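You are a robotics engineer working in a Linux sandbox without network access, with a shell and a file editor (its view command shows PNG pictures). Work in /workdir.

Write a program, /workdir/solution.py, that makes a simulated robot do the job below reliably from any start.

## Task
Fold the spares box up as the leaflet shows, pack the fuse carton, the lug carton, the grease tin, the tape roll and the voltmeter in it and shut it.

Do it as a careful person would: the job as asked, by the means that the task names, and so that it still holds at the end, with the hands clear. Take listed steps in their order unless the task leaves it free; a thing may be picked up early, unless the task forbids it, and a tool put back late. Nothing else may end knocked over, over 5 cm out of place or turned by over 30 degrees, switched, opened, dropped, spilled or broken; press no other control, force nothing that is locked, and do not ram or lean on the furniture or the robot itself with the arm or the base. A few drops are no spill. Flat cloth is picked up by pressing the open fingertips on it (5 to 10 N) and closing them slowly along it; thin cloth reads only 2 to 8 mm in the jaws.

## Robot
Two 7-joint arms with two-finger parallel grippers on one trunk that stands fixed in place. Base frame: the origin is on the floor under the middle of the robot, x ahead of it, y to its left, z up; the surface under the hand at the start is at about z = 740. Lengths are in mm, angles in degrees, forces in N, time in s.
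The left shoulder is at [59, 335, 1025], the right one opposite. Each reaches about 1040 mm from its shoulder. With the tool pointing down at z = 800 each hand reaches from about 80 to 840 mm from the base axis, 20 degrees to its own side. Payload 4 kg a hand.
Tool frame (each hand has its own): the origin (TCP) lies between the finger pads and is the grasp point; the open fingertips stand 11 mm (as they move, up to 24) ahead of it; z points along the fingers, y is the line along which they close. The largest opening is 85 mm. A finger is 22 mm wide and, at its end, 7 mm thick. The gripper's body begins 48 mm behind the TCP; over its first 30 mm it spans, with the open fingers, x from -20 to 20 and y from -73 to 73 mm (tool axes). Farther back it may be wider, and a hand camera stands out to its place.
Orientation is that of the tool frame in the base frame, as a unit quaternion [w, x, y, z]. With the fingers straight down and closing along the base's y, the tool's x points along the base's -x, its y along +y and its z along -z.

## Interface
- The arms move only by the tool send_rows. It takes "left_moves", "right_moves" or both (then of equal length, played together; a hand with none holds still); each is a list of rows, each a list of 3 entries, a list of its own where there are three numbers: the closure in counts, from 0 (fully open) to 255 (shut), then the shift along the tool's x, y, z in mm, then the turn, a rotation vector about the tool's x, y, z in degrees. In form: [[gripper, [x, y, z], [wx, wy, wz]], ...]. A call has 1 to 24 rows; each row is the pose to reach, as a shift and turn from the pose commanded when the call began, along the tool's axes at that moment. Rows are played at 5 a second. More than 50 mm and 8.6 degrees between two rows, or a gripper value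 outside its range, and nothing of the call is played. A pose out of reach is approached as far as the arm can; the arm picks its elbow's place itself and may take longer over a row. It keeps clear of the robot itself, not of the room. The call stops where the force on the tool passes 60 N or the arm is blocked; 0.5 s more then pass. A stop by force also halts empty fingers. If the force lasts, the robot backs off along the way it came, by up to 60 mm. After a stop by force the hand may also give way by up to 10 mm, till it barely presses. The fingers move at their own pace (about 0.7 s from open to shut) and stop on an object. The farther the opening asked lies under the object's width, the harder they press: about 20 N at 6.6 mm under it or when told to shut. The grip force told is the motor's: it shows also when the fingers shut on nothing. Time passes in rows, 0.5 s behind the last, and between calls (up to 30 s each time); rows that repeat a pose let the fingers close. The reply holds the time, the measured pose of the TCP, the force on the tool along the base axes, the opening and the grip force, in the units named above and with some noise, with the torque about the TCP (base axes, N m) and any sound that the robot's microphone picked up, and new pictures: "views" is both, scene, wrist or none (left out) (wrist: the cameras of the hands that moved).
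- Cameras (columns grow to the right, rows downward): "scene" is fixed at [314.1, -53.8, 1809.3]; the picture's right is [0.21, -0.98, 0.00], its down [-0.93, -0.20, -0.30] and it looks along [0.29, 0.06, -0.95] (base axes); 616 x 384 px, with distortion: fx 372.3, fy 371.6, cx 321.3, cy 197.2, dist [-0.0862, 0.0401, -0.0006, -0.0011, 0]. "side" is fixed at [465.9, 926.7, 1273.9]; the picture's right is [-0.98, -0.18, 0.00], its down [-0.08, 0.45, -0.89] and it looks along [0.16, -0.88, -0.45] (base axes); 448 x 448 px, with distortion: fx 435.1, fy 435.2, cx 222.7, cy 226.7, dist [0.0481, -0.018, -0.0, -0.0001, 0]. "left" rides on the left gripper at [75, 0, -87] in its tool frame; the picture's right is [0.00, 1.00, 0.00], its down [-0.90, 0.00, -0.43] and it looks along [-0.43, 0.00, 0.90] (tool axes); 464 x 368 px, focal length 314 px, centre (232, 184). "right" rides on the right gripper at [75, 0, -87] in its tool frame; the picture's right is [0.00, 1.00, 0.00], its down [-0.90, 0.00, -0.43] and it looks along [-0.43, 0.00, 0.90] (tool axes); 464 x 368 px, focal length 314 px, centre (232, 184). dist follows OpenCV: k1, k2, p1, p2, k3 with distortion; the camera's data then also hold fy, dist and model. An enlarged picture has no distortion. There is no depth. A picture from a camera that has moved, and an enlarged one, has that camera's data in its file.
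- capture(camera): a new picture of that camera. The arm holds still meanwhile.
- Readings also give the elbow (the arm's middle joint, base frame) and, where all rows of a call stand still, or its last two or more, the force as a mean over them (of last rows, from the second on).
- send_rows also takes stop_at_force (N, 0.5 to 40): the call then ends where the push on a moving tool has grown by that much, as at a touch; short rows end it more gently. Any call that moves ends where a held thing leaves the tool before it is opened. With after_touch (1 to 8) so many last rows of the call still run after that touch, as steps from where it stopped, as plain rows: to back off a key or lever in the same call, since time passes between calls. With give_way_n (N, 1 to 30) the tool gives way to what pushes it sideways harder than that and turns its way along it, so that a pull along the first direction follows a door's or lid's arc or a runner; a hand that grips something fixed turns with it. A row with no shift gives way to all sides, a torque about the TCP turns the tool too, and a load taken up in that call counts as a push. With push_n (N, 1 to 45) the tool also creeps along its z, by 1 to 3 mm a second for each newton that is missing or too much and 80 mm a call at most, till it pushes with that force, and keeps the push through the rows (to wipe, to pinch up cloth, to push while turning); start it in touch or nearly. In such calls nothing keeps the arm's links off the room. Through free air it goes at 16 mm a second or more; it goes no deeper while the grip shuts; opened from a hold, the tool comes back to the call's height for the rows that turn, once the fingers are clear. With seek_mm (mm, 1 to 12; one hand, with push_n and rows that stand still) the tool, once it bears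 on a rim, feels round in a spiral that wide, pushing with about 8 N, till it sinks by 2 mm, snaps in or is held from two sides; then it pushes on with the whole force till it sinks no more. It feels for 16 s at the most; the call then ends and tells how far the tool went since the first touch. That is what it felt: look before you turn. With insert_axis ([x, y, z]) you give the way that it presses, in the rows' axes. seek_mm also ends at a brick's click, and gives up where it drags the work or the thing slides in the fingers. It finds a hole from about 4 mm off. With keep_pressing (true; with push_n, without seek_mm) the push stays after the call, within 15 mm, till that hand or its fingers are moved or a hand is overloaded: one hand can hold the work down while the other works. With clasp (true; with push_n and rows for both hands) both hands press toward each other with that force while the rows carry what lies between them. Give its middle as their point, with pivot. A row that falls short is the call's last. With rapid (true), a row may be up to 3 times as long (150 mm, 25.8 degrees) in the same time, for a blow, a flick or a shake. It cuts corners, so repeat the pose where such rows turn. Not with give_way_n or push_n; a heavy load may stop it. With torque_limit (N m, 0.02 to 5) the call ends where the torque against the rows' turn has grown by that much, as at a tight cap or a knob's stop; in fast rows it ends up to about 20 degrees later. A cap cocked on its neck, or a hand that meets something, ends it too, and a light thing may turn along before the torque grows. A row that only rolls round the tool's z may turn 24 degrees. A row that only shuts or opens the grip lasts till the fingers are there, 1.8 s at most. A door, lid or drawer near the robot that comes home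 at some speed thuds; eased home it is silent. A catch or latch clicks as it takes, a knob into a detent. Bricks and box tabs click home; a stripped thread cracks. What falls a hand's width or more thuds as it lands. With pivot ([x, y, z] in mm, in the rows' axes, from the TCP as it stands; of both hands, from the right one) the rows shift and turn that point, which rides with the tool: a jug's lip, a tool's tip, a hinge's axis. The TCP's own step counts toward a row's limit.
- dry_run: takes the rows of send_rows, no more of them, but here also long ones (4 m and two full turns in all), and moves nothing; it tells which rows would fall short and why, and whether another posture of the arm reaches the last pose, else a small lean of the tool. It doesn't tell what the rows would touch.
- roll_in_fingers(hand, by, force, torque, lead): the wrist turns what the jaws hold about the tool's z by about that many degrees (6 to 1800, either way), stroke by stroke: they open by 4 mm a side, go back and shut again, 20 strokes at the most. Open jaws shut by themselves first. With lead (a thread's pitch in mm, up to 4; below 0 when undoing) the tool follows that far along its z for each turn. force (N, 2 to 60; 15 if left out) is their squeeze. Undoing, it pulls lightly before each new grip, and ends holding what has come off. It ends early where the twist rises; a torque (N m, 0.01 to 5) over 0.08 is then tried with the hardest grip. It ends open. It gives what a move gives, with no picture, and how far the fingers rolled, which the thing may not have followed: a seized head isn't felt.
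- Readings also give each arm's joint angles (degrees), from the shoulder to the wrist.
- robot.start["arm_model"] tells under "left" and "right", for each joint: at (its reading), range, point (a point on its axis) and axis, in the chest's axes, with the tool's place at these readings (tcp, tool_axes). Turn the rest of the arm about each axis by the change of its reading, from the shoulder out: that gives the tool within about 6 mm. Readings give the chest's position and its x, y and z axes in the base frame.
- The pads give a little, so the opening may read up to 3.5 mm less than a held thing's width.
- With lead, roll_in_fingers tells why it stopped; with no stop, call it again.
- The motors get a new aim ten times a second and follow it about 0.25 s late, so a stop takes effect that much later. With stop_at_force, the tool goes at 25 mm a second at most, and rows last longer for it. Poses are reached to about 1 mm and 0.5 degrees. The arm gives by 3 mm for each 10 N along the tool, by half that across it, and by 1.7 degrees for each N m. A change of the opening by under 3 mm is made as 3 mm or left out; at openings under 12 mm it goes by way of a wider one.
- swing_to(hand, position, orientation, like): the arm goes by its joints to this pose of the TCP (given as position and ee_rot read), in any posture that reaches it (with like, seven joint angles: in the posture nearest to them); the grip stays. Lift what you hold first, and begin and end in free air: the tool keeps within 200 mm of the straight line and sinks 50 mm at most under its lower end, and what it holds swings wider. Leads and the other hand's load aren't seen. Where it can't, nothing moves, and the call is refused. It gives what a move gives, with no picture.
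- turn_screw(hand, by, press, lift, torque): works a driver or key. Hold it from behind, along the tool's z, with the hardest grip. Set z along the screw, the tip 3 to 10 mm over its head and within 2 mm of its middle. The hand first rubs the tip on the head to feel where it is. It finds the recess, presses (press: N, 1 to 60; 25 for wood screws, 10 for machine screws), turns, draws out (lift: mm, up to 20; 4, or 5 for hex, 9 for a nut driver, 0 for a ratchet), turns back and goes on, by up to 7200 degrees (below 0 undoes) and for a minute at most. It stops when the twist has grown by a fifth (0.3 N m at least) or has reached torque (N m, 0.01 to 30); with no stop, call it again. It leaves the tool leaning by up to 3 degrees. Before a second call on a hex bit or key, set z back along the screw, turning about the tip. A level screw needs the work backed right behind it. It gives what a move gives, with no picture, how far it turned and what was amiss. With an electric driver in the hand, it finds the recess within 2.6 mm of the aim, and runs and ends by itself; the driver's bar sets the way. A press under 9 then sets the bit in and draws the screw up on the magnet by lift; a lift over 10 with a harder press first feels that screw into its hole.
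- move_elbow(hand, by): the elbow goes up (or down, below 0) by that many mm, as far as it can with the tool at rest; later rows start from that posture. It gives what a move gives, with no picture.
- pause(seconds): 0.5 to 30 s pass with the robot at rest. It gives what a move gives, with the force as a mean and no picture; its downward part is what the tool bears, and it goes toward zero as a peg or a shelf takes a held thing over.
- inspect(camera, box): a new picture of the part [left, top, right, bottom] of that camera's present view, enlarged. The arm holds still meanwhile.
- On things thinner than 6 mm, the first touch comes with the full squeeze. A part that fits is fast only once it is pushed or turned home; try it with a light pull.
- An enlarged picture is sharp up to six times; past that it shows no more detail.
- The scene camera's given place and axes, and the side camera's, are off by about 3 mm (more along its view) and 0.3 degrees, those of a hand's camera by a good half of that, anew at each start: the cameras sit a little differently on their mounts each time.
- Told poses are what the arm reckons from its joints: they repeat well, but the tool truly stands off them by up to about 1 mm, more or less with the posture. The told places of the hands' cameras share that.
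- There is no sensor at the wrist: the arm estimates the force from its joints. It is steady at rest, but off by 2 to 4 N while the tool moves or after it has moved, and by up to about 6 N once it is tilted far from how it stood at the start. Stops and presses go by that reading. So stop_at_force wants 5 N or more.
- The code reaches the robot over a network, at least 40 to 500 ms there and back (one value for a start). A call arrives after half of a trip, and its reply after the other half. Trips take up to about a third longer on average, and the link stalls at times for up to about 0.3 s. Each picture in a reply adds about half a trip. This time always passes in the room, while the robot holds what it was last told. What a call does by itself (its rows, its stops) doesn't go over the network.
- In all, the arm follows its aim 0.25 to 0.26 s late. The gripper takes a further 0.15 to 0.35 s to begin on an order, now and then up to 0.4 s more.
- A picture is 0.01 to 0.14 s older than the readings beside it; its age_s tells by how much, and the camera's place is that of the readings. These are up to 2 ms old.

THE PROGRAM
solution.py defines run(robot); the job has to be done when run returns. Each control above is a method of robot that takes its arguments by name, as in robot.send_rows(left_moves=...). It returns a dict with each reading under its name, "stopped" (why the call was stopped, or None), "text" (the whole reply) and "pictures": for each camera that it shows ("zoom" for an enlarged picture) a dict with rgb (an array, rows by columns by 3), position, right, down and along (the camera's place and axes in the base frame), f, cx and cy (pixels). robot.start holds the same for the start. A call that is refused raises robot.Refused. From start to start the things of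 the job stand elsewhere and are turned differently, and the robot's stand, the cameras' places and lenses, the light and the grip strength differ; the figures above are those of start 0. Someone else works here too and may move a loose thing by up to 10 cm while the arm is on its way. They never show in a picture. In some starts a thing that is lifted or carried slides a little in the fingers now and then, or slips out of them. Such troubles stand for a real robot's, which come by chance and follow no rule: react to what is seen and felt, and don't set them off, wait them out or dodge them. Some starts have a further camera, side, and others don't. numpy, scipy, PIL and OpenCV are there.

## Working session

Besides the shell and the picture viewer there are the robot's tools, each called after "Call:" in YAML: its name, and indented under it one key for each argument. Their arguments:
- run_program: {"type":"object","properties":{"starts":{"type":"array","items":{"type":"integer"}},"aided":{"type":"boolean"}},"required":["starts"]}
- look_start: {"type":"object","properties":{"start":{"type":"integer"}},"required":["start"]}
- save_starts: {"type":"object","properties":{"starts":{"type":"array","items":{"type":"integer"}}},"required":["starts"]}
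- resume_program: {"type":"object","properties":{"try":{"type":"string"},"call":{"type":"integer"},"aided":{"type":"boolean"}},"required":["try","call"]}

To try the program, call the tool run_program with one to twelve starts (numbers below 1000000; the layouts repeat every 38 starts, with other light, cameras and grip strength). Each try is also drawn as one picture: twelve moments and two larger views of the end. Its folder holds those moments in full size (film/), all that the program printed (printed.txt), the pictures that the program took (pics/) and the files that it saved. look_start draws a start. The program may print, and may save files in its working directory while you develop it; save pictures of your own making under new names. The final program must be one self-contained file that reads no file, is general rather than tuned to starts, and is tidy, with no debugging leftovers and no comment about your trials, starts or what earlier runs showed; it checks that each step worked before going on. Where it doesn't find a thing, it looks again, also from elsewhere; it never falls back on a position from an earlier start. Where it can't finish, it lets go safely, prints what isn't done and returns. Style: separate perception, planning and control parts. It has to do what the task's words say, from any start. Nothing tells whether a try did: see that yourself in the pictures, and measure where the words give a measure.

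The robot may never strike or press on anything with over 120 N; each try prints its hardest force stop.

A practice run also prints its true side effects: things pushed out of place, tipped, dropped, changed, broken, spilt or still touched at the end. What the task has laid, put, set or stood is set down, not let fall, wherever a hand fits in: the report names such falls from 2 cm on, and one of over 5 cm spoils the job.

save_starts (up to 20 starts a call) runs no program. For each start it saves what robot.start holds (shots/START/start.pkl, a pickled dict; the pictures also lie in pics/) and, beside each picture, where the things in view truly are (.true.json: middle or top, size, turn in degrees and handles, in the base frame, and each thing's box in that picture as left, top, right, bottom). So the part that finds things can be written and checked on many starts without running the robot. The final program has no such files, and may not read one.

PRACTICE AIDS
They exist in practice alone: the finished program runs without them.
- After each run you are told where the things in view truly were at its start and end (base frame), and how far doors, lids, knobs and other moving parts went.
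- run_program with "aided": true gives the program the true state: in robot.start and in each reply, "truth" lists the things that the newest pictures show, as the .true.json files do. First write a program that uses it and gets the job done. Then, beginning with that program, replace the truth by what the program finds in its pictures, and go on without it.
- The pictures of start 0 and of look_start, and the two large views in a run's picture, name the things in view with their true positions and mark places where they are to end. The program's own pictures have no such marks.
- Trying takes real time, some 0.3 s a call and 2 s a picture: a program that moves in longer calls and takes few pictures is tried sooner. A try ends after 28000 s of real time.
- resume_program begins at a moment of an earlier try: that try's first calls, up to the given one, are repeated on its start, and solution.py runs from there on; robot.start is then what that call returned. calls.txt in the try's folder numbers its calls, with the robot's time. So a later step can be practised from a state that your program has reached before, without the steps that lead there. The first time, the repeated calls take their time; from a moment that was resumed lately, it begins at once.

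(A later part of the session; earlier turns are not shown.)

```bash
cd /workdir; cat d3/geom.py d3/model.py d3/poses.py d3/plan.py
```

```text
"""Folds the spares box as its leaflet shows, packs the five spares and shuts it.

Parts: geometry, models, perception, planning, control, and the job itself.
Lengths are in mm and angles in degrees. The box's frame has its origin on the table under
the middle of the base, y toward the lid, x to the right and z up.
"""
import contextlib
import itertools
import re
from collections import namedtuple

import cv2
import numpy as np
from scipy import ndimage
from scipy.spatial.transform import Rotation

# ======================================================================== geometry

LEFT, RIGHT = -1, 1
NAME = {LEFT: 'left', RIGHT: 'right'}
TABLE = 740.0
X, Y, UP = np.eye(3)
Spot = namedtuple('Spot', 'x y yaw')     # where something lies, in the base frame


def vec(*values):
    return np.array(values, float)


def sin(deg):
    return np.sin(np.radians(deg))


def cos(deg):
    return np.cos(np.radians(deg))


def wrap(deg, period=360):
    return (deg + period / 2) % period - period / 2


def span(first, last, step):
    return np.linspace(first, last, 1 + max(1, int(np.ceil(abs(last - first) / step))))


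def rotation(vector):
    return Rotation.from_rotvec(np.radians(vector)).as_matrix()


def rotvec(R):
    return np.degrees(Rotation.from_matrix(R).as_rotvec())


class Pose:
    """A rigid placement; that of a hand may also carry the closure of its jaws."""

    def __init__(self, p, R, grip=None):
        self.p, self.R, self.grip = np.asarray(p, float), R, grip

    def __mul__(self, other):
        return Pose(self.at(other.p), self.R @ other.R, other.grip)

    def inverse(self):
        return Pose(-self.R.T @ self.p, self.R.T)

    def at(self, points):
        return self.p + np.asarray(points, float) @ self.R.T

    def shifted(self, *step):
        return Pose(self.p + np.ravel(step), self.R, self.grip)

    def gripping(self, grip):
        return Pose(self.p, self.R, grip)


def on_table(x, y, yaw):
    return Pose([x, y, TABLE], rotation(UP * yaw))


def hinged(point, axis, angle):
    """The motion that turns space about an axis through a point."""
    R = rotation(np.asarray(axis, float) * angle)
    return Pose(point - R @ np.asarray(point, float), R)


# ======================================================================== models

CARD = 3.0          # thickness of the card
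SIDE = 101.5        # the creases round the base lie at x = +-SIDE and y = +-END
END = 74.0
RIM = 48.3          # height of the rolled front wall
LID_CREASE = 119.1
FLAP_CREASE = 256.8
WING_CREASE = 97.0
MIDDLE = vec(0, 61, 0)      # middle of the flat blank
SQUARE = -90.0              # the yaw at which the lid points away from the robot

Panel = namedtuple('Panel', 'parent crease flat outline')


def symmetric(half):
    return half + [(-x, y) for x, y in reversed(half)]


def strip(width, near, far):
    return symmetric([(width, near), (width, far)])


def blank_panels():
    """Each panel with its parent, a point of its crease, the way it lies from there, and its flat outline."""
    panels = {
        'base': Panel(None, None, None, strip(SIDE, -END, END)),
        'front wall': Panel('base', (0, -END), -Y, strip(103.3, -END, -119.3)),
        'wall top': Panel('front wall', (0, -119.3), -Y, strip(99, -119.3, -125.9)),
        'inner wall': Panel('wall top', (0, -125.9), -Y, symmetric(
            [(99, -125.9), (96, -170.3), (73, -170.3), (71, -173.3), (39, -173.3), (37, -170.3)])),
        'back wall': Panel('base', (0, END), Y, strip(101.8, END, LID_CREASE)),
        'lid': Panel('back wall', (0, LID_CREASE), Y, strip(98, LID_CREASE, 258)),
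        'lid flap': Panel('lid', (0, FLAP_CREASE), Y, symmetric([(92.8, FLAP_CREASE), (80.7, 295.7)])),
    }
    for s, name in NAME.items():
        def mirrored(*points):
            return [(s * x, y) for x, y in points]
        panels[name + ' side'] = Panel('base', (s * SIDE, 0), s * X, mirrored(
            (SIDE, -71), (147.3, -71), (147.3, 71), (SIDE, 71)))
        panels[name + ' front ear'] = Panel(name + ' side', (0, -70.7), -Y, mirrored(
            (105.2, -70.7), (145.7, -70.7), (145.7, -109.5), (135.5, -130), (105.2, -130)))
        panels[name + ' back ear'] = Panel(name + ' side', (0, 70.5), Y, mirrored(
            (105.2, 70.5), (145.7, 70.5), (145.7, 104), (135.5, 124.3), (105.2, 124.3)))
        panels[name + ' lid wing'] = Panel('lid', (s * WING_CREASE, 0), s * X, mirrored(
            (97, 126.5), (104, 128), (115, 134), (125, 146), (134.8, 165), (134.8, 237), (97, 251.9)))
    return panels


PANELS = blank_panels()
CREASES = [name for name in PANELS if name != 'base']


def folded(angles):
    """Where the flat blank's points go, panel by panel, in the box's frame."""
    poses = {'base': Pose(np.zeros(3), np.eye(3))}
    for name in CREASES:
        parent, crease, flat, _ = PANELS[name]
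        poses[name] = poses[parent]
        if angles.get(name):
            poses[name] = poses[parent] * hinged(vec(*crease, CARD / 2), np.cross(flat, UP), angles[name])
    return poses


# A spare's size, its place and yaw in the box, and the jaws' direction from its length; in packing order.
Spare = namedtuple('Spare', 'length width height round place yaw jaws')
SPARES = {
    'voltmeter': Spare(58, 36, 20, False, (60, 23), 90, 90),
    'tape roll': Spare(52, 52, 19, True, (-3, 24), 0, 0),
    'grease tin': Spare(48, 48, 19, True, (-60, 22), 55, 0),
    'fuse carton': Spare(66, 40, 18, False, (44, -31), 0, 0),
    'lug carton': Spare(70, 38, 20, False, (-42, -32), 0, 0),
}

# The display and the lettering on the voltmeter's dark top: half length, edges across, and paleness.
VOLTMETER_FACE = [(22.3, -6, 13.3, 1.0), (20, -14, -9.5, 0.6)]

# The leaflet's stand: its width and depth, its sheet's lean, and the dark drawings low on the sheet.
# Its frame has the origin at the right end of the front edge, with x along that edge.
STAND = (420, 193)
SHEET_LEAN = 30
DRAWINGS = [[(60, 15), (153, 15), (153, 84), (60, 84)],
            [(253, 52), (330, 85), (369, 50), (369, 40), (293, 14), (253, 42)],
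            [(12, 148), (70, 170), (102, 140), (102, 130), (42, 110), (12, 137)]]

OPEN, SHUT = 0, 255
TIP = vec(0, 0, 23.6)       # the end of the shut fingers in the tool's frame, and their corners
TIP_CORNERS = np.array([[x, y, z] for x in (-11, 11) for y, z in ((-13, 18), (-4.3, 23.6), (4.3, 23.6), (13, 18))])
INWARD, AWAY, OUTWARD = 90, 0, -90      # where a hand's camera faces


def closure(opening):
    return SHUT if opening <= 0 else int(round((85 - opening) * 3))


def tip_depth(opening):
    """How far the fingertips stand ahead of the TCP at this opening."""
    return np.sqrt(57 ** 2 - (opening / 2 - 6.4) ** 2) - 33


# ======================================================================== planning: hand poses


def hand(s, heading, side=0, toward=0):
    """The turn of a hand that leans to its own side and toward the robot, with its camera at that heading."""
    x = vec(-sin(s * heading), cos(heading), 0)
    return rotation(Y * s * side) @ rotation(X * toward) @ np.column_stack([x, np.cross(x, UP), -UP])


def lean_and_heading(s, R):
    axis = np.cross(R[:, 2], UP)
    size = max(np.linalg.norm(axis), 1e-9)
    lean = axis / size * np.degrees(np.arctan2(size, -R[2, 2]))
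    x = rotation(-lean) @ R[:, 0]
    return lean, wrap(s * np.degrees(np.arctan2(-x[0], x[1])) - 40) + 40


def placed(point, R, tool_point=TIP, grip=SHUT):
    return Pose(point - R @ np.asarray(tool_point, float), R, grip)


def touching(point, normal, R):
    """The shut fingers touch a plane at a point, from the side that its normal points to."""
    depth = -(TIP_CORNERS @ R.T) @ normal
    weight = np.exp((depth - depth.max()) / 1.5)
    contact = weight @ TIP_CORNERS / weight.sum()
    return placed(point + (depth.max() + (R @ contact) @ normal) * normal, R, contact)


def jaw(point, R, toward, opening):
    """The open hand with the end of one pad at a point: that of the finger on the side `toward`."""
    side = np.sign(R[:, 1] @ toward)
    return placed(point, R, [0, side * max(opening, 10) / 2, tip_depth(opening)], closure(opening))


def grounded(pose, height):
    """The shut hand shifted up or down till its lowest corner is at that height."""
    return pose.shifted(0, 0, height - pose.at(TIP_CORNERS)[:, 2].min())


def pressing(point, R, depth=13):
    """Poses that set the shut fingers on a point; the arm's give turns the depth into a steady push."""
    touch = touching(point, UP, R)
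    return [touch.shifted(0, 0, z) for z in (12, 2, -depth / 2, -depth)]


class Crease:
    """A crease through a point; its panel lies along `flat` at 0 degrees and along `raised` at 90."""

    def __init__(self, point, flat, raised=UP):
        self.point, self.flat, self.raised = vec(*point), flat, raised

    def outward(self, angle):
        return sin(angle) * self.flat - cos(angle) * self.raised

    def at(self, angle, radius, gap=0.0):
        """A point on the panel's outer face, or that far off it."""
        along = cos(angle) * self.flat + sin(angle) * self.raised
        return self.point + radius * along + (CARD / 2 + gap) * self.outward(angle)

    def push(self, angle, radius, R, gap=0.0):
        return touching(self.at(angle, radius, gap), self.outward(angle), R)


def transit(s, here, there, height):
    """A way up, round and across to a place over `there`, with the fingertips at least that high.

    The hand rolls the way that its last joint allows. Between leans of different directions
    it stands upright, which keeps the wrist from flipping over.
    """
    here, there = (pose.shifted(0, 0, max(0, height - pose.at(TIP)[2])) for pose in (here, there))
    (lean, first), (new_lean, last) = lean_and_heading(s, here.R), lean_and_heading(s, there.R)
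    way = [here]
    if abs(last - first) > 15:
        way += [Pose(here.p, rotation(lean) @ hand(s, h), there.grip) for h in span(first, last, 92)[1:]]
    sizes = np.linalg.norm(lean), np.linalg.norm(new_lean)
    if min(sizes) > 15 and lean @ new_lean < 0.5 * sizes[0] * sizes[1]:
        way.append(Pose((here.p + there.p) / 2, hand(s, last), there.grip))
    return way + [there]


# ======================================================================== planning: the table

WORK = on_table(0, 0, SQUARE)   # the base frame with the directions of a box that lies square
SHOULDER = {LEFT: vec(60, 335, 1025), RIGHT: vec(60, -335, 1025)}
WRIST = vec(0, 0, -310)         # the wrist's middle in the tool's frame
REACH = 705                     # the farthest that the wrist should go from its shoulder

HOLDS = [vec(-147.3, 55, 0), vec(147.3, 55, 0), vec(0, -170.3, 0), vec(0, 295.7, 0)]    # where the blank is held
BLANK = [strip(148, -131, 125), strip(104, -174, 296), strip(135, 125, 252), strip(178, 42, 68), strip(13, -201, 326)]
FINGER_ROOM = BLANK + [strip(215, -20, 20), strip(180, 130, 205), strip(75, -205, 0)]
WALLS = [strip(SIDE, -END, 9 - END), strip(SIDE, END - 6, END)] + [[(s * SIDE, -END), (s * (SIDE - 3), END)] for s in NAME]
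HAND_ROOM = BLANK + [strip(212, 0, 170), strip(170, 0, 200)]


def distance(rectangles, spot, points):
    """From each of the points to the nearest of the rectangles, which are given in the spot's own frame."""
    local = on_table(*spot).inverse().at(points)[..., :2]
    nearest = np.inf
    for corners in rectangles:
        beyond = np.maximum(np.min(corners, axis=0) - local, local - np.max(corners, axis=0))
        nearest = np.minimum(nearest, np.linalg.norm(np.maximum(beyond, 0), axis=-1) + np.minimum(beyond.max(axis=-1), 0))
    return nearest


def rim_points(rectangles, spot):
    corners = np.array(rectangles, float)
    points = np.concatenate([corners + t * (np.roll(corners, 1, axis=1) - corners) for t in np.arange(0, 1, 0.125)])
    return on_table(*spot).at(np.pad(points.reshape(-1, 2), ((0, 0), (0, 1))))


def footprint(name):
    spare = SPARES[name]
    shrink = 0.88 if spare.round else 1
    return [strip(shrink * spare.length / 2, -shrink * spare.width / 2, shrink * spare.width / 2)]


def from_stand(stand, points):
    """Distance from the stand, whose spot is the right end of its front edge, with x along that edge."""
    return distance([[(0, 0), (STAND[0], -STAND[1])]], stand, points) if stand else np.full(np.shape(points)[:-1], np.inf)


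def between(first, last, t):
    """The blank part of the way from one spot to another, turning about its middle."""
    a, b = (on_table(*spot).at(MIDDLE) for spot in (first, last))
    yaw = first.yaw + t * wrap(last.yaw - first.yaw)
    x, y, _ = a + t * (b - a) - rotation(UP * yaw) @ MIDDLE
    return Spot(x, y, yaw)


def sweep(route):
    """The spots that the blank passes along a route."""
    spots = []
    for a, b in zip(route, route[1:]):
        length = apart(a, b) + 4 * abs(wrap(b.yaw - a.yaw))
        spots += [between(a, b, t) for t in span(0, 1, 40 / max(length, 40))]
    return spots


def room_left(route, points):
    """How far the points stay from the blank on its route, and from the fingers' room at its end."""
    gaps = [distance(BLANK, spot, points) for spot in sweep(route)]
    return np.min(gaps + [distance(FINGER_ROOM, route[-1], points)], axis=0)


def in_the_way(route, spares):
    names = list(spares)
    points = np.array([rim_points(footprint(name), spares[name]) for name in names])
    return [name for name, gap in zip(names, room_left(route, points).min(axis=1)) if gap < 8]


def plan_route(blank, spares, stand):
    """Where the blank is to be folded, and its way there: clear of the stand and, if it can be, of the spares."""
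    def squeeze(shape, spot, margin):
        return max(0, margin - from_stand(stand, rim_points(shape, spot)).min())

    def cost(route):
        goal = route[-1]
        margin = min(15, from_stand(stand, rim_points(BLANK, blank)).min())
        return (squeeze(HAND_ROOM, goal, 15) + max(squeeze(BLANK, spot, margin) for spot in sweep(route))
                + 4 * len(in_the_way(route, spares)) + 3 * len(route) + 0.01 * apart(goal, blank)
                + ((goal.y + 60) / 45) ** 2 + ((goal.x - 495) / 12) ** 2)
    goals = [Spot(x, y, SQUARE) for x in (485, 495, 505) for y in range(-170, -29, 10)]
    goals = sorted(goals, key=lambda goal: cost([blank, goal]))[:3]
    routes = [[blank, goal] for goal in goals]
    for goal, t, dx, dy in itertools.product(goals[:1], (0, 0.5, 1), (-80, -40, 0, 40), (-100, -50, 0, 50)):
        via = between(blank, goal, 0.5)
        via = between(via, Spot(via.x, via.y, blank.yaw + t * wrap(goal.yaw - blank.yaw)), 1)
        routes.append([blank, Spot(via.x + dx, via.y + dy, via.yaw), goal])
    return min(routes, key=cost)


def parking(name, spares, stand, route, limit=720):
    """The nearest free spot for a spare, no nearer to the table's front edge than things are known to lie."""
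    spot = spares[name]
    front = min([other.x for other in spares.values()] + [route[0].x - 30])
    grid = np.array([(x, y, TABLE) for x in np.arange(front, limit, 10) for y in np.arange(-480, 441, 10)])
    room = [room_left(route, grid) - 55, from_stand(stand, grid) - 85]
    room += [np.hypot(grid[:, 0] - other.x, grid[:, 1] - other.y) - 110 for key, other in spares.items() if key != name]
    cost = np.hypot(grid[:, 0] - spot.x, grid[:, 1] - spot.y) - 20 * np.minimum(0, room).sum(axis=0)
    return Spot(*grid[cost.argmin(), :2], spot.yaw)


def stretch(s, pose):
    return np.linalg.norm(pose.at(WRIST) - SHOULDER[s])


def in_reach(s, pose):
    """The pose, leaned about the fingertips toward its shoulder as far as the reach asks."""
    axis = np.cross(UP, SHOULDER[s] - pose.p)
    for lean in range(0, 40, 2):
        leaned = hinged(pose.at(TIP), axis / np.linalg.norm(axis), lean) * pose
        if stretch(s, leaned) < REACH:
            break
    return leaned


def upright(s, x, y, height, jaws):
    """The upright hand with the jaws along that direction of the base frame."""
    return placed(vec(x, y, TABLE + height), rotation(UP * jaws) @ np.column_stack([Y, X, -UP]))


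def finger_room(name, jaws, spares, stand, box):
    """The gap between the open fingers round a spare and whatever lies near it."""
    spot, reach = spares[name], SPARES[name].length / 2 + 21
    points = rim_points([strip(reach, -12, 12)], Spot(spot.x, spot.y, jaws))
    gaps = [distance(footprint(key), other, points).min() for key, other in spares.items() if key != name]
    return min(gaps + [from_stand(stand, points).min() - 10, distance(WALLS, box, points).min(), 25])


def plan_grasp(name, spares, stand, box, goal, present):
    """The hand and the jaws' directions at the spare and at its goal; `present` has the hands' poses."""
    spare, spot = SPARES[name], spares[name]
    options = []
    for s, first, last in itertools.product(NAME, range(0, 360, 15 if spare.round else 180), (0, 180)):
        pick, place = spot.yaw + spare.jaws + first, goal.yaw + spare.jaws + last
        poses = upright(s, spot.x, spot.y, 100, pick), upright(s, goal.x, goal.y, 100, place)
        headings = [lean_and_heading(s, WORK.R.T @ pose.R)[1] for pose in (present[s], *poses)]
        camera = from_stand(stand, poses[0].at(95 * X))
        cost = (max(stretch(s, pose) for pose in poses) + 0.5 * stretch(s, poses[0])
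                + 0.1 * np.abs(np.diff(headings)).sum() + 5 * sum(max(0, abs(h - 30) - 110) for h in headings[1:])
                - 5 * finger_room(name, pick, spares, stand, box) + 5 * max(0, 10 - camera))
        options.append((cost, s, pick, place))
    return min(options)[1:]
```

```bash
cd /workdir; cat d3/see.py
```

```text
# ======================================================================== perception

# The left finger's outline in its hand's picture, shut and fully open.
FINGER = {0: [(234, 203), (210, 203), (192, 226), (184, 280), (118, 280), (-10, 352), (-10, 380), (234, 380)],
          85: [(128, 222), (94, 222), (66, 246), (34, 282), (-10, 300), (-10, 352), (-10, 380), (106, 380)]}
# The shut pads and fingers in their camera's frame, as outlines at one distance.
SHUT_FINGERS = [symmetric([(5.5, 11.8), (6.5, 30)]), symmetric([(10.4, 16.8), (13, 19.3), (15, 30)])]
FINGER_DISTANCE = 125


def ramp(value, doubtful, sure):
    return np.clip((value - doubtful) / (sure - doubtful), -1, 1)


def disc(size):
    return cv2.getStructuringElement(cv2.MORPH_ELLIPSE, (size, size))


class View:
    """A picture with its camera, and for each kind of thing the evidence of each pixel, from -1 to 1."""

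    def __init__(self, picture, opening=None, mount=(0, 0, 0), hidden=()):
        rgb, self.f = picture['rgb'], picture['f']
        self.centre = vec(picture['cx'], picture['cy']) - 0.5
        self.camera = Pose(picture['position'], np.column_stack([picture[k] for k in ('right', 'down', 'along')]))
        self.camera.p = self.camera.at(mount)
        if 'dist' in picture:
            given, wanted = (np.array([[self.f, 0, self.centre[0]], [0, fy, self.centre[1]], [0, 0, 1]])
                             for fy in (picture['fy'], self.f))
            rgb = cv2.undistort(rgb, given, vec(*picture['dist']), None, wanted)
        self.shape = rgb.shape[:2]
        self.clear = 1 - self.silhouette(hidden)
        if opening is not None:
            finger = FINGER[0] + np.subtract(FINGER[85], FINGER[0]) * np.clip(opening / 85, 0, 1)
            for outline in (finger, finger * (-1, 1) + (rgb.shape[1], 0)):
                cv2.fillPoly(self.clear, [np.int32(outline)], 0)
        warm, green, light = self.colours(rgb)
        self.tones = np.dstack([light, np.hypot(warm, green)])
        brown = (abs(green - 0.03) < 0.15) * (warm > -0.3)
        tint = warm + 0.16 * np.clip(light / 0.35, -1, 0)       # card in shade is warmer than a brown floor
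        card = ramp(tint, 0.19, 0.29) * brown
        self.evidence = {kind: np.float32(evidence * self.clear) for kind, evidence in {
            'card': card,
            'card edge': cv2.dilate(0.3 * card + 0.7 * self.contrast(tint.clip(0, 0.4) * brown), disc(3)),
            'fuse carton': np.minimum(ramp(green, 0.17, 0.24), ramp(warm, 0.35, 0.5)),
            'lug carton': np.minimum(ramp(warm, -0.3, -0.45), ramp(green, 0.15, 0.05)),
            'grease tin': np.minimum(ramp(green, 0.2, 0.3), ramp(warm, 0.2, 0.1)),
            'tape roll': np.minimum(ramp(green, -0.25, -0.35), ramp(warm, 0.35, 0.5))}.items()}

    def colours(self, rgb):
        """Colours are judged against the grey table, which takes out the light and the camera's cast."""
        r, g, b = cv2.split(np.log(cv2.GaussianBlur(np.float32(rgb), (0, 0), 0.8) + 8))
        warm, green, light = r - b, g - (r + b) / 2, (r + g + b) / 3
        grey = (self.clear > 0) & (abs(warm) < 0.22) & (abs(green) < 0.12) & (light > 4)
        return [tone - (np.median(tone[grey]) if grey.sum() > 200 else usual)
                for tone, usual in ((warm, 0), (green, 0), (light, 4.6))]

    def contrast(self, tone):
        around, weight = (cv2.GaussianBlur(np.float32(layer * self.clear), (0, 0), 7) for layer in (tone, 1))
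        return ramp(tone - around / (weight + 0.001), 0, 0.08)

    def pixels(self, points):
        local = (points - self.camera.p) @ self.camera.R
        return self.centre + self.f * local[..., :2] / np.maximum(local[..., 2:], 20)

    def on_plane(self, pixels, height):
        rays = np.column_stack([(pixels - self.centre) / self.f, np.ones(len(pixels))]) @ self.camera.R.T
        return self.camera.p + rays * (TABLE + height - self.camera.p[2]) / np.minimum(rays[:, 2:], -0.05)

    def sample(self, evidence, points):
        column, row = np.moveaxis(np.rint(self.pixels(points)).astype(int) + 1, -1, 0)
        framed = np.pad(evidence, 1)
        return framed[row.clip(0, framed.shape[0] - 1), column.clip(0, framed.shape[1] - 1)]

    def silhouette(self, solids):
        """The pixels that convex solids cover; each is given by its corners."""
        mask = np.zeros(self.shape, np.uint8)
        for corners in solids:
            cv2.fillConvexPoly(mask, cv2.convexHull(np.int32(self.pixels(corners) * 16)), 1, shift=4)
        return mask


def covered(sights, solids):
    """The evidence within the solids' silhouettes; a sight is a view with one of its maps of evidence."""
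    return sum(cv2.sumElems(cv2.copyTo(evidence, view.silhouette(solids)))[0] for view, evidence in sights)


def agreement(sights, solids):
    """How well the evidence bears out both sides of the solids' outline, from -1 to 1."""
    total, count = 0, 60
    for view, evidence in sights:
        mask = view.silhouette(solids)
        band = (cv2.morphologyEx(mask, cv2.MORPH_GRADIENT, disc(11)) * view.clear) > 0
        total, count = total + (evidence * (2.0 * mask - 1))[band].sum(), count + band.sum()
    return total / count


def climb(score, values, units, first=8):
    """Pattern search for the values with the highest score."""
    values, step = np.array(values, float), first
    best = score(values)
    while step > 0.2:
        before = values
        for move in np.diag(units) * step:
            for trial in (values + move, values - move):
                result = score(trial)
                if result > best:
                    values, best = trial, result
                    break
        if values is before:
            step /= 2
        elif (result := score(2 * values - before)) > best:
            values, best = 2 * values - before, result
    return values


def search(sights, points, weights, xs, ys, yaws):
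    """For each yaw, the best score and spot on a grid for a pattern of weighted points."""
    places = np.array([(x, y, TABLE) for x in xs for y in ys])
    results = []
    for yaw in yaws:
        world = places[:, None] + points @ rotation(UP * yaw).T
        scores = sum(view.sample(evidence, world) for view, evidence in sights) @ weights
        results.append((scores.max(), Spot(*places[scores.argmax(), :2], yaw)))
    return sorted(results, reverse=True)


def pattern(outlines, step, margin):
    """Points of a plane in and round the outlines, with weights that add up to 1 within and to -1 without."""
    corners = np.concatenate(outlines, dtype=float)
    grid = np.array(list(itertools.product(*(np.arange(low - margin, high + margin, step)
                                             for low, high in zip(corners.min(axis=0), corners.max(axis=0))))))
    depth = np.array([max(cv2.pointPolygonTest(np.float32(outline), tuple(point), True) for outline in outlines)
                      for point in grid])
    within, without = depth >= 0, (depth < 0) & (depth > -margin)
    return grid[within | without], (within / within.sum() - without / without.sum())[within | without]


def prism(outline, *heights):
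    return np.array([(x, y, z) for z in heights for x, y in outline])


HAND = prism([(x, y) for x in (-40, 95) for y in (-70, 70)], -200, 24)
SLABS = {name: prism(panel.outline, 0, CARD) for name, panel in PANELS.items()}


def box_solids(spot, angles):
    frame = on_table(*spot)
    return [(frame * pose).at(SLABS[name]) for name, pose in folded(angles).items()]


def mount_error(view):
    """How far a hand's camera stands off its told place, in its own axes, by its shut fingers against the card."""
    evidence = -view.evidence['card']
    evidence[240:] = 0

    def score(shift):
        return covered([(view, evidence)], [view.camera.at(prism(outline - shift, FINGER_DISTANCE)) for outline in SHUT_FINGERS])
    shift = climb(score, [0, 0], [0.5, 0.5], 4)
    return vec(*shift, 0) * (np.abs(shift).max() < 5)


def fit_box(views, spot, angles, free=()):
    """The box's spot and the angles of the free creases, sought near the given ones, and how well they fit."""
    areas, edges = ([(view, view.evidence[kind]) for view in views] for kind in ('card', 'card edge'))
    expected = np.array([angles.get(name, 0) for name in free], float)

    def state(values):
        return Spot(*values[:3]), {**angles, **dict(zip(free, values[3:]))}

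    def score(values, sights=areas):
        if np.any(np.abs(values[3:] - 40) > 65):
            return -np.inf
        return covered(sights, box_solids(*state(values))) - 5 * np.abs(values[3:] - expected).sum()
    units = [1, 1, 0.4] + [1] * len(free)
    values = climb(score, [*spot, *expected], units)
    for k in list(range(3, len(values))) * 2:
        values = max([values] + [np.r_[values[:k], angle, values[k + 1:]] for angle in range(-15, 106, 15)], key=score)
    values = climb(lambda values: score(values, edges), climb(score, values, units, 4), units, 2)
    return *state(values), agreement(areas, box_solids(*state(values)))


def find_blank(views, close_views):
    """The flat blank, wherever it lies and however it is turned."""
    points, weights = pattern([panel.outline for panel in PANELS.values()], 32, 40)
    sights = [(view, cv2.blur(view.evidence['card'], (9, 9))) for view in views]
    found = search(sights, prism(points, 0), weights, range(250, 900, 25), range(-450, 451, 25), range(0, 360, 10))
    best = found[0][1]
    reverse = next(spot for _, spot in found if abs(wrap(spot.yaw - best.yaw)) > 135)
    spot = max((fit_box(views, spot, {}) for spot in (best, reverse)), key=lambda fit: fit[2])[0]
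    spot, _, quality = fit_box(close_views, spot, {})
    return spot if quality > 0.35 else None


def find_box(views, spot, angles, free):
    """The partly folded box anywhere round a spot."""
    frame = on_table(0, 0, 0).inverse()
    outlines = [cv2.convexHull(np.float32(frame.at(solid)[:, :2]))[:, 0] for solid in box_solids(Spot(0, 0, 0), angles)]
    points, weights = pattern(outlines, 20, 30)
    sights = [(view, cv2.blur(view.evidence['card'], (9, 9))) for view in views]
    near = np.arange(-150, 151, 15)
    _, spot = search(sights, prism(points, 15), weights, spot.x + near, spot.y + near, spot.yaw + near / 3)[0]
    return fit_box(views, spot, angles, free)


def find_stand(views, box_parts):
    """The leaflet's stand, by the drawings on its sheet."""
    flat, weights = pattern(DRAWINGS, 12, 16)
    points = np.column_stack([flat[:, 0], -sin(SHEET_LEAN) * flat[:, 1], cos(SHEET_LEAN) * flat[:, 1]])
    sights = [(view, cv2.blur(view.evidence['card'] * (1 - view.silhouette(box_parts)), (3, 3))) for view in views]
    _, spot = search(sights, points, weights, range(520, 950, 16), range(-700, 500, 16), range(45, 136, 9))[0]
    near = np.arange(-24, 25, 4)
    score, spot = search(sights, points, weights, spot.x + near, spot.y + near, spot.yaw + near / 2)[0]
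    return spot if score > 0.8 else None


def spare_solid(name, spot, floor):
    """What shows in a spare's colour: its body, but of the tin only the label."""
    spare = SPARES[name]
    outline = strip(spare.length / 2, -spare.width / 2, spare.width / 2)
    label = name == 'grease tin'
    if spare.round:
        outline = [(spare.length / 2 - 2 * label) * vec(cos(a), sin(a)) for a in range(0, 360, 15)]
    return on_table(*spot).at(prism(outline, floor + label * spare.height, floor + spare.height))


def patches(view, mask, height, mode=cv2.RETR_EXTERNAL):
    """The outlines in a mask, each with its spot, length and width if it lies at that height."""
    for contour in cv2.findContours(np.uint8(mask), mode, cv2.CHAIN_APPROX_NONE)[0]:
        if len(contour) >= 20:
            (x, y), sizes, turn = cv2.minAreaRect(np.float32(view.on_plane(contour[:, 0], height)[:, :2]))
            yield contour, Spot(x, y, turn + 90 * (sizes[1] > sizes[0])), max(sizes), min(sizes)


def fits_by_colour(view, name, floor):
    """Fits of a spare's shape to the patches of its colour that have about its size."""
    spare, evidence = SPARES[name], view.evidence[name]
    mask = cv2.morphologyEx(np.uint8(evidence > 0), cv2.MORPH_CLOSE, np.ones((3, 3), np.uint8))
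    for contour, spot, length, width in patches(view, mask, floor + 0.7 * spare.height):
        if 0.35 < length * width / (spare.length * spare.width) < 2.6:
            core = cv2.erode(cv2.fillConvexPoly(0 * mask, cv2.convexHull(contour), 1), np.ones((3, 3), np.uint8))
            sights = [(view, np.where(core, np.float32(1), evidence))]
            spot = Spot(*climb(lambda values: covered(sights, [spare_solid(name, values, floor)]),
                               spot, [1, 1, 0 if spare.round else 2], 2))
            yield agreement(sights, [spare_solid(name, spot, floor)]), spot


def fits_by_face(view, floor):
    """Fits of the voltmeter's face to the pale patches that have about the size of its display."""
    height = floor + SPARES['voltmeter'].height
    x, y = (grid.ravel() for grid in np.mgrid[-26:26.1:1.3, -16.5:16.6:1.1])
    shades = sum(shade * (1 + ramp(np.minimum(half - abs(x), np.minimum(y - low, high - y)), 0, 1.5))
                 for half, low, high, shade in VOLTMETER_FACE)
    points = np.column_stack([x, y, np.full_like(x, height)])

    def likeness(spot):
        pixels = np.float32(view.pixels(on_table(*spot).at(points)))
        light, colour = cv2.remap(view.tones, pixels[None], None, cv2.INTER_LINEAR)[0].T
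        contrast = np.mean((light - light.mean()) * (shades - shades.mean())) / shades.std()
        return contrast / np.sqrt(light.var() + 0.01) - np.mean(np.maximum(colour - 0.3, 0))
    spots = []
    for level in np.arange(-0.9, 0.5, 0.15):
        for _, spot, length, width in patches(view, (view.tones[..., 0] > level) & view.clear, height, cv2.RETR_LIST):
            if 34 < length < 56 and 12 < width < 32:
                spots += [Spot(*on_table(*spot).at([0, -3 * side, 0])[:2], spot.yaw + 90 - 90 * side) for side in (-1, 1)]
    for spot in sorted(spots, key=likeness)[-2:]:
        spot = Spot(*climb(likeness, spot, [1, 1, 2], 2))
        yield likeness(spot) - 0.15, spot


def find_spare(view, name, floor=0):
    """How sure the view is of a spare that stands at that height, from 0 to 1, and its spot."""
    fits = fits_by_face(view, floor) if name == 'voltmeter' else fits_by_colour(view, name, floor)
    return max(((quality * (0.6 + 0.4 * view.sample(view.clear, spare_solid(name, spot, floor)).mean()), spot)
                for quality, spot in fits), default=(0, Spot(0, 0, 0)))


def apart(a, b):
    return np.hypot(a.x - b.x, a.y - b.y)


def within(box, spot, margin=0):
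    """Whether a spot lies over the box's base, at least that far from its creases."""
    x, y, _ = on_table(*box).inverse().at([spot.x, spot.y, TABLE])
    return abs(x) < SIDE - margin and abs(y) < END - margin


class Eyes:
    """What is known of the things on the table, kept up to date from the cameras."""

    def __init__(self, arms):
        self.arms, self.mounts = arms, {s: np.zeros(3) for s in NAME}
        self.box, self.angles, self.spares, self.stand = None, {}, {}, None

    def view(self, s, picture=None):
        return View(picture or self.arms.picture(NAME[s]), self.arms.opening(s), self.mounts[s])

    def floor(self, spot):
        return CARD if self.box and within(self.box, spot) else 0

    def survey(self, pictures=None):
        """Look over the whole table for the stand, the spares and, while it is flat, the blank."""
        pictures = pictures or {camera: self.arms.picture(camera) for camera in ('left', 'right', 'scene')}
        close = [self.view(s, pictures[NAME[s]]) for s in NAME]
        views = close + [View(pictures['scene'], hidden=[self.arms.measured(s).at(HAND) for s in NAME])]
        if not self.angles:
            self.box = find_blank(views, close)
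        if self.box and not self.stand:
            self.stand = find_stand(views, box_solids(self.box, self.angles))
        for name in SPARES:
            sightings = [(quality + 0.1 * (view in close), spot) for view in views
                         for quality, spot in [find_spare(view, name)] if quality > 0.55 and self.plausible(spot)]
            if sightings:
                self.spares[name] = max(sightings)[1]

    def plausible(self, spot):
        return 170 < spot.x < 950 and abs(spot.y) < 650 and from_stand(self.stand, vec(spot.x, spot.y, TABLE)) > 0

    def calibrate(self):
        """Correct the places of the hands' cameras; the shut fingers have to show against the flat blank."""
        self.mounts = {s: mount_error(View(self.arms.picture(NAME[s]))) for s in NAME}

    def look_at_box(self, *guesses):
        """Measure the box's spot and the creases that the guesses name; tells whether it is seen well."""
        views = [self.view(s) for s in NAME]
        for seek in (fit_box, find_box):
            fits = [seek(views, self.box, {**self.angles, **guess}, list(guess)) for guess in guesses]
            spot, angles, quality = max(fits, key=lambda fit: fit[2])
            if quality > 0.42:
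                self.box, self.angles = spot, angles
                return True
        return False

    def look_at_spare(self, s, name, floor):
        """The spot of a spare as one hand sees it from close by; what isn't seen is forgotten."""
        quality, spot = find_spare(self.view(s), name, floor)
        self.spares.pop(name, None)
        if quality > 0.3:
            self.spares[name] = spot
        return self.spares.get(name)

    def look_into_box(self):
        """The spares that lie in the box."""
        views = [self.view(s) for s in NAME]
        sightings = {name: max(find_spare(view, name, CARD) for view in views) for name in SPARES}
        return [name for name, (quality, spot) in sightings.items() if quality > 0.3 and within(self.box, spot, 15)]
```

```bash
cd /workdir; cat d3/dbg.py d3/dbg2.py d3/res.py d3/r1.py d3/mk.py; ls; ls tries 2>/dev/null | tail -20
```

```text
import pickle, time
np.set_printoptions(precision=1, suppress=True, linewidth=200)
D = dict(n=0, truth={}, looks=0, log=open('log.txt', 'w'), t0=time.time(), aims={})
def note(*a):
    line = ' '.join(re.sub(r'np\.float64\(([^)]*)\)', r'\1', re.sub(r'(\d\.\d)\d+', r'\1', str(x))) for x in a)
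    print(line, file=D['log'], flush=True)
def ang(T):
    return ' '.join(f"{''.join(w[0] for w in t['name'][11:].split())}={t['now']:.0f}" for t in T if 'now' in t and abs(t['now']) > 1.4) + ''.join(f" B{t['centre'][0]:.0f},{t['centre'][1]:.0f},{t['centre'][2]:.0f}/{t['yaw']:.0f}/{t['tilt']}" for t in T if t['name'] == 'spares box')
def remember(r):
    for t in r.get('truth') or []: D['truth'][t['name']] = t
_call, _picture, _send = Arms.call, Arms.picture, Arms.send
def _logged(arms, control, **kw):
    _call(arms, control, **kw); r = arms.reply; D['n'] += 1; remember(r)
    t = D['truth'].get('spares box'); B = on_table(*t['centre'][:2], t['yaw']) if t else D.get('frame', Pose([0, 0, 740], np.eye(3)))
    out = f"#{D['n']} {r['time_s']:.0f}s {control[:5]}"
    for s in NAME:
        m = B.inverse() * arms.measured(s); F = B.R.T @ arms.force(s)
        out += f" {NAME[s][0].upper()}({','.join(f'{v:.0f}' for v in m.at([0,0,23.6]))}) F({','.join(f'{v:.0f}' for v in F)})" + (f" op{arms.opening(s):.0f}" if 1 < arms.opening(s) < 84 else '') + ' j' + ','.join(f'{v:.0f}' for v in arms.joints(s)[[2, 4, 5, 6]])
    extra = [l[:170] for l in r['text'].split('\n') if l and not l.startswith(('left_', 'right_', 'time_s', 'chest', 'left joints', 'right joints', 'stopped in', 'stops so', 'all rows', 'played', 'done', 'truth'))]
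    line = ' '.join([out, ang(r.get('truth') or []), (r['stopped'] or '')[:140], *extra])
    print(line, file=D['log'], flush=True)
    if r['stopped'] or 'out of reach' in r['text']: print(line)
def _shot(arms, camera):
    r = arms.robot.capture(camera=camera); D['n'] += 1; remember(r); D['last'] = r
    return r['pictures'][camera]
Arms.call, Arms.picture = _logged, _shot

# ---- development logging
def _tr():
    T = D['truth']; t = T.get('spares box')
    return T, (t and Spot(*t['centre'][:2], t['yaw']))
_short = lambda k: ''.join(w[0] for w in k.split())
_pic = Arms.picture
def _keep(arms, camera):
    p = _pic(arms, camera); D.setdefault('pics', {})[camera] = p; return p
Arms.picture = _keep
def _wrap_eyes(name):
    f = getattr(Eyes, name)
    def g(e, *a):
        prior = dict(box=e.box and tuple(e.box), angles=dict(e.angles), spares={k: tuple(v) for k, v in e.spares.items()})
        D['pics'] = {}; t0 = time.process_time(); D['q'] = []; r = f(e, *a); T, tb = _tr(); A = e.arms; D['looks'] += 1
        args = a if name != 'survey' else ()
        pickle.dump(dict(kind=name, args=args, pictures=D['pics'], truth=dict(T), prior=prior, call=D['n'], mounts=e.mounts, hands={s: (A.measured(s).p, A.measured(s).R, A.opening(s)) for s in NAME}), open(f"look{D['looks']:02d}.pkl", 'wb'))
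        out = [f"look{D['looks']} #{D['n']} {A.reply['time_s']:.0f}s/{time.time() - D['t0']:.0f} {name}"]
        def err(p, k):
            t = T.get(k); return f"({p.x:.0f},{p.y:.0f},{p.yaw:.0f})" + (f"e({p.x - t['centre'][0]:.0f},{p.y - t['centre'][1]:.0f},{wrap(p.yaw - t['yaw'], 180) * (k not in SPARES or not SPARES[k].round):.0f})" if t else '')
        if name in ('survey', 'look_at_box'): out.append('B' + (err(e.box, 'spares box') if e.box else '-'))
        if name == 'survey': out += [k[0] + err(p, k) for k, p in e.spares.items()] + ['S' + str(e.stand and np.round(e.stand))]
        if name == 'look_at_box': out += [r, 'q%d' % (100 * D['q'][-1])] + [f"{_short(k)}={e.angles.get(k, -99):.0f}" + (f"/{T['spares box ' + k]['now']:.0f}" if 'spares box ' + k in T else '') for k in a[0]]
        if name == 'look_at_spare': out += [NAME[a[0]], a[1], a[2], r and err(r, a[1]), 'q%d' % (100 * D['q'][-1]), 'op', A.opening(a[0])]
        if name == 'look_into_box': out += [r, ' '.join('%d' % (100 * q) for q in D['q'])]
        if name == 'calibrate': out += [e.mounts]
        note(*out, f'clicks={A.clicks}' if name == 'look_at_box' else '', f'[{time.process_time() - t0:.1f}]'); return r
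    setattr(Eyes, name, g)
for _n in ('survey', 'calibrate', 'look_at_box', 'look_at_spare', 'look_into_box'): _wrap_eyes(_n)
def _tap(name, pick=None):
    f = globals()[name]
    def g(*a, **k):
        if pick is None: note('>', name, *[x for x in a if isinstance(x, (int, float, str, Spot))])
        r = f(*a, **k)
        if pick is not None: D['q'].append(r[pick])
        elif r is not None: note('  =', r)
        return r
    globals()[name] = g
_tap('fit_box', 2); _tap('find_spare', 0)
for _n in 'plan_route plan_grasp parking slide_blank withdraw tilt_by_edge tilt_by_side fold_side fold_ear roll_front_wall squeeze_front_wall press_tabs fold_flap fold_wing lower_lid tuck_flap'.split(): _tap(_n)

def resumed(robot, dx=0, dy=0, dyaw=0):
    job = Job(robot); remember(robot.start)
    for c in ('left', 'right', 'scene'): job.arms.picture(c)
    T, tb = _tr(); e = job.eyes
    e.box = Spot(tb.x + dx, tb.y + dy, tb.yaw + dyaw); e.angles = {k[11:]: t['now'] for k, t in T.items() if 'now' in t}
    e.spares = {k: Spot(*T[k]['centre'][:2], T[k]['yaw']) for k in SPARES if k in T}
    job.arms.aim = {s: p.gripping(SHUT if job.arms.opening(s) < 2 else p.grip) for s, p in job.arms.aim.items()}
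    return job

def run(robot):
    job = resumed(robot, dx=-3, dy=2)
    job.eyes.angles.update({'front wall': 89, 'wall top': 82, 'inner wall': 97, 'lid flap': 59, 'lid': 0, **dict.fromkeys(both('side', 'front ear', 'back ear', 'lid wing'), 89)})
    job.shut()
import sys, ast
src = ''.join(open('/workdir/d3/' + a + '.py').read() for a in sys.argv[1:])
ast.parse(src); open('/workdir/solution.py', 'w').write(src)
d2
d3
dev
pics
runs
shots
solution.py
start0
tmp
```

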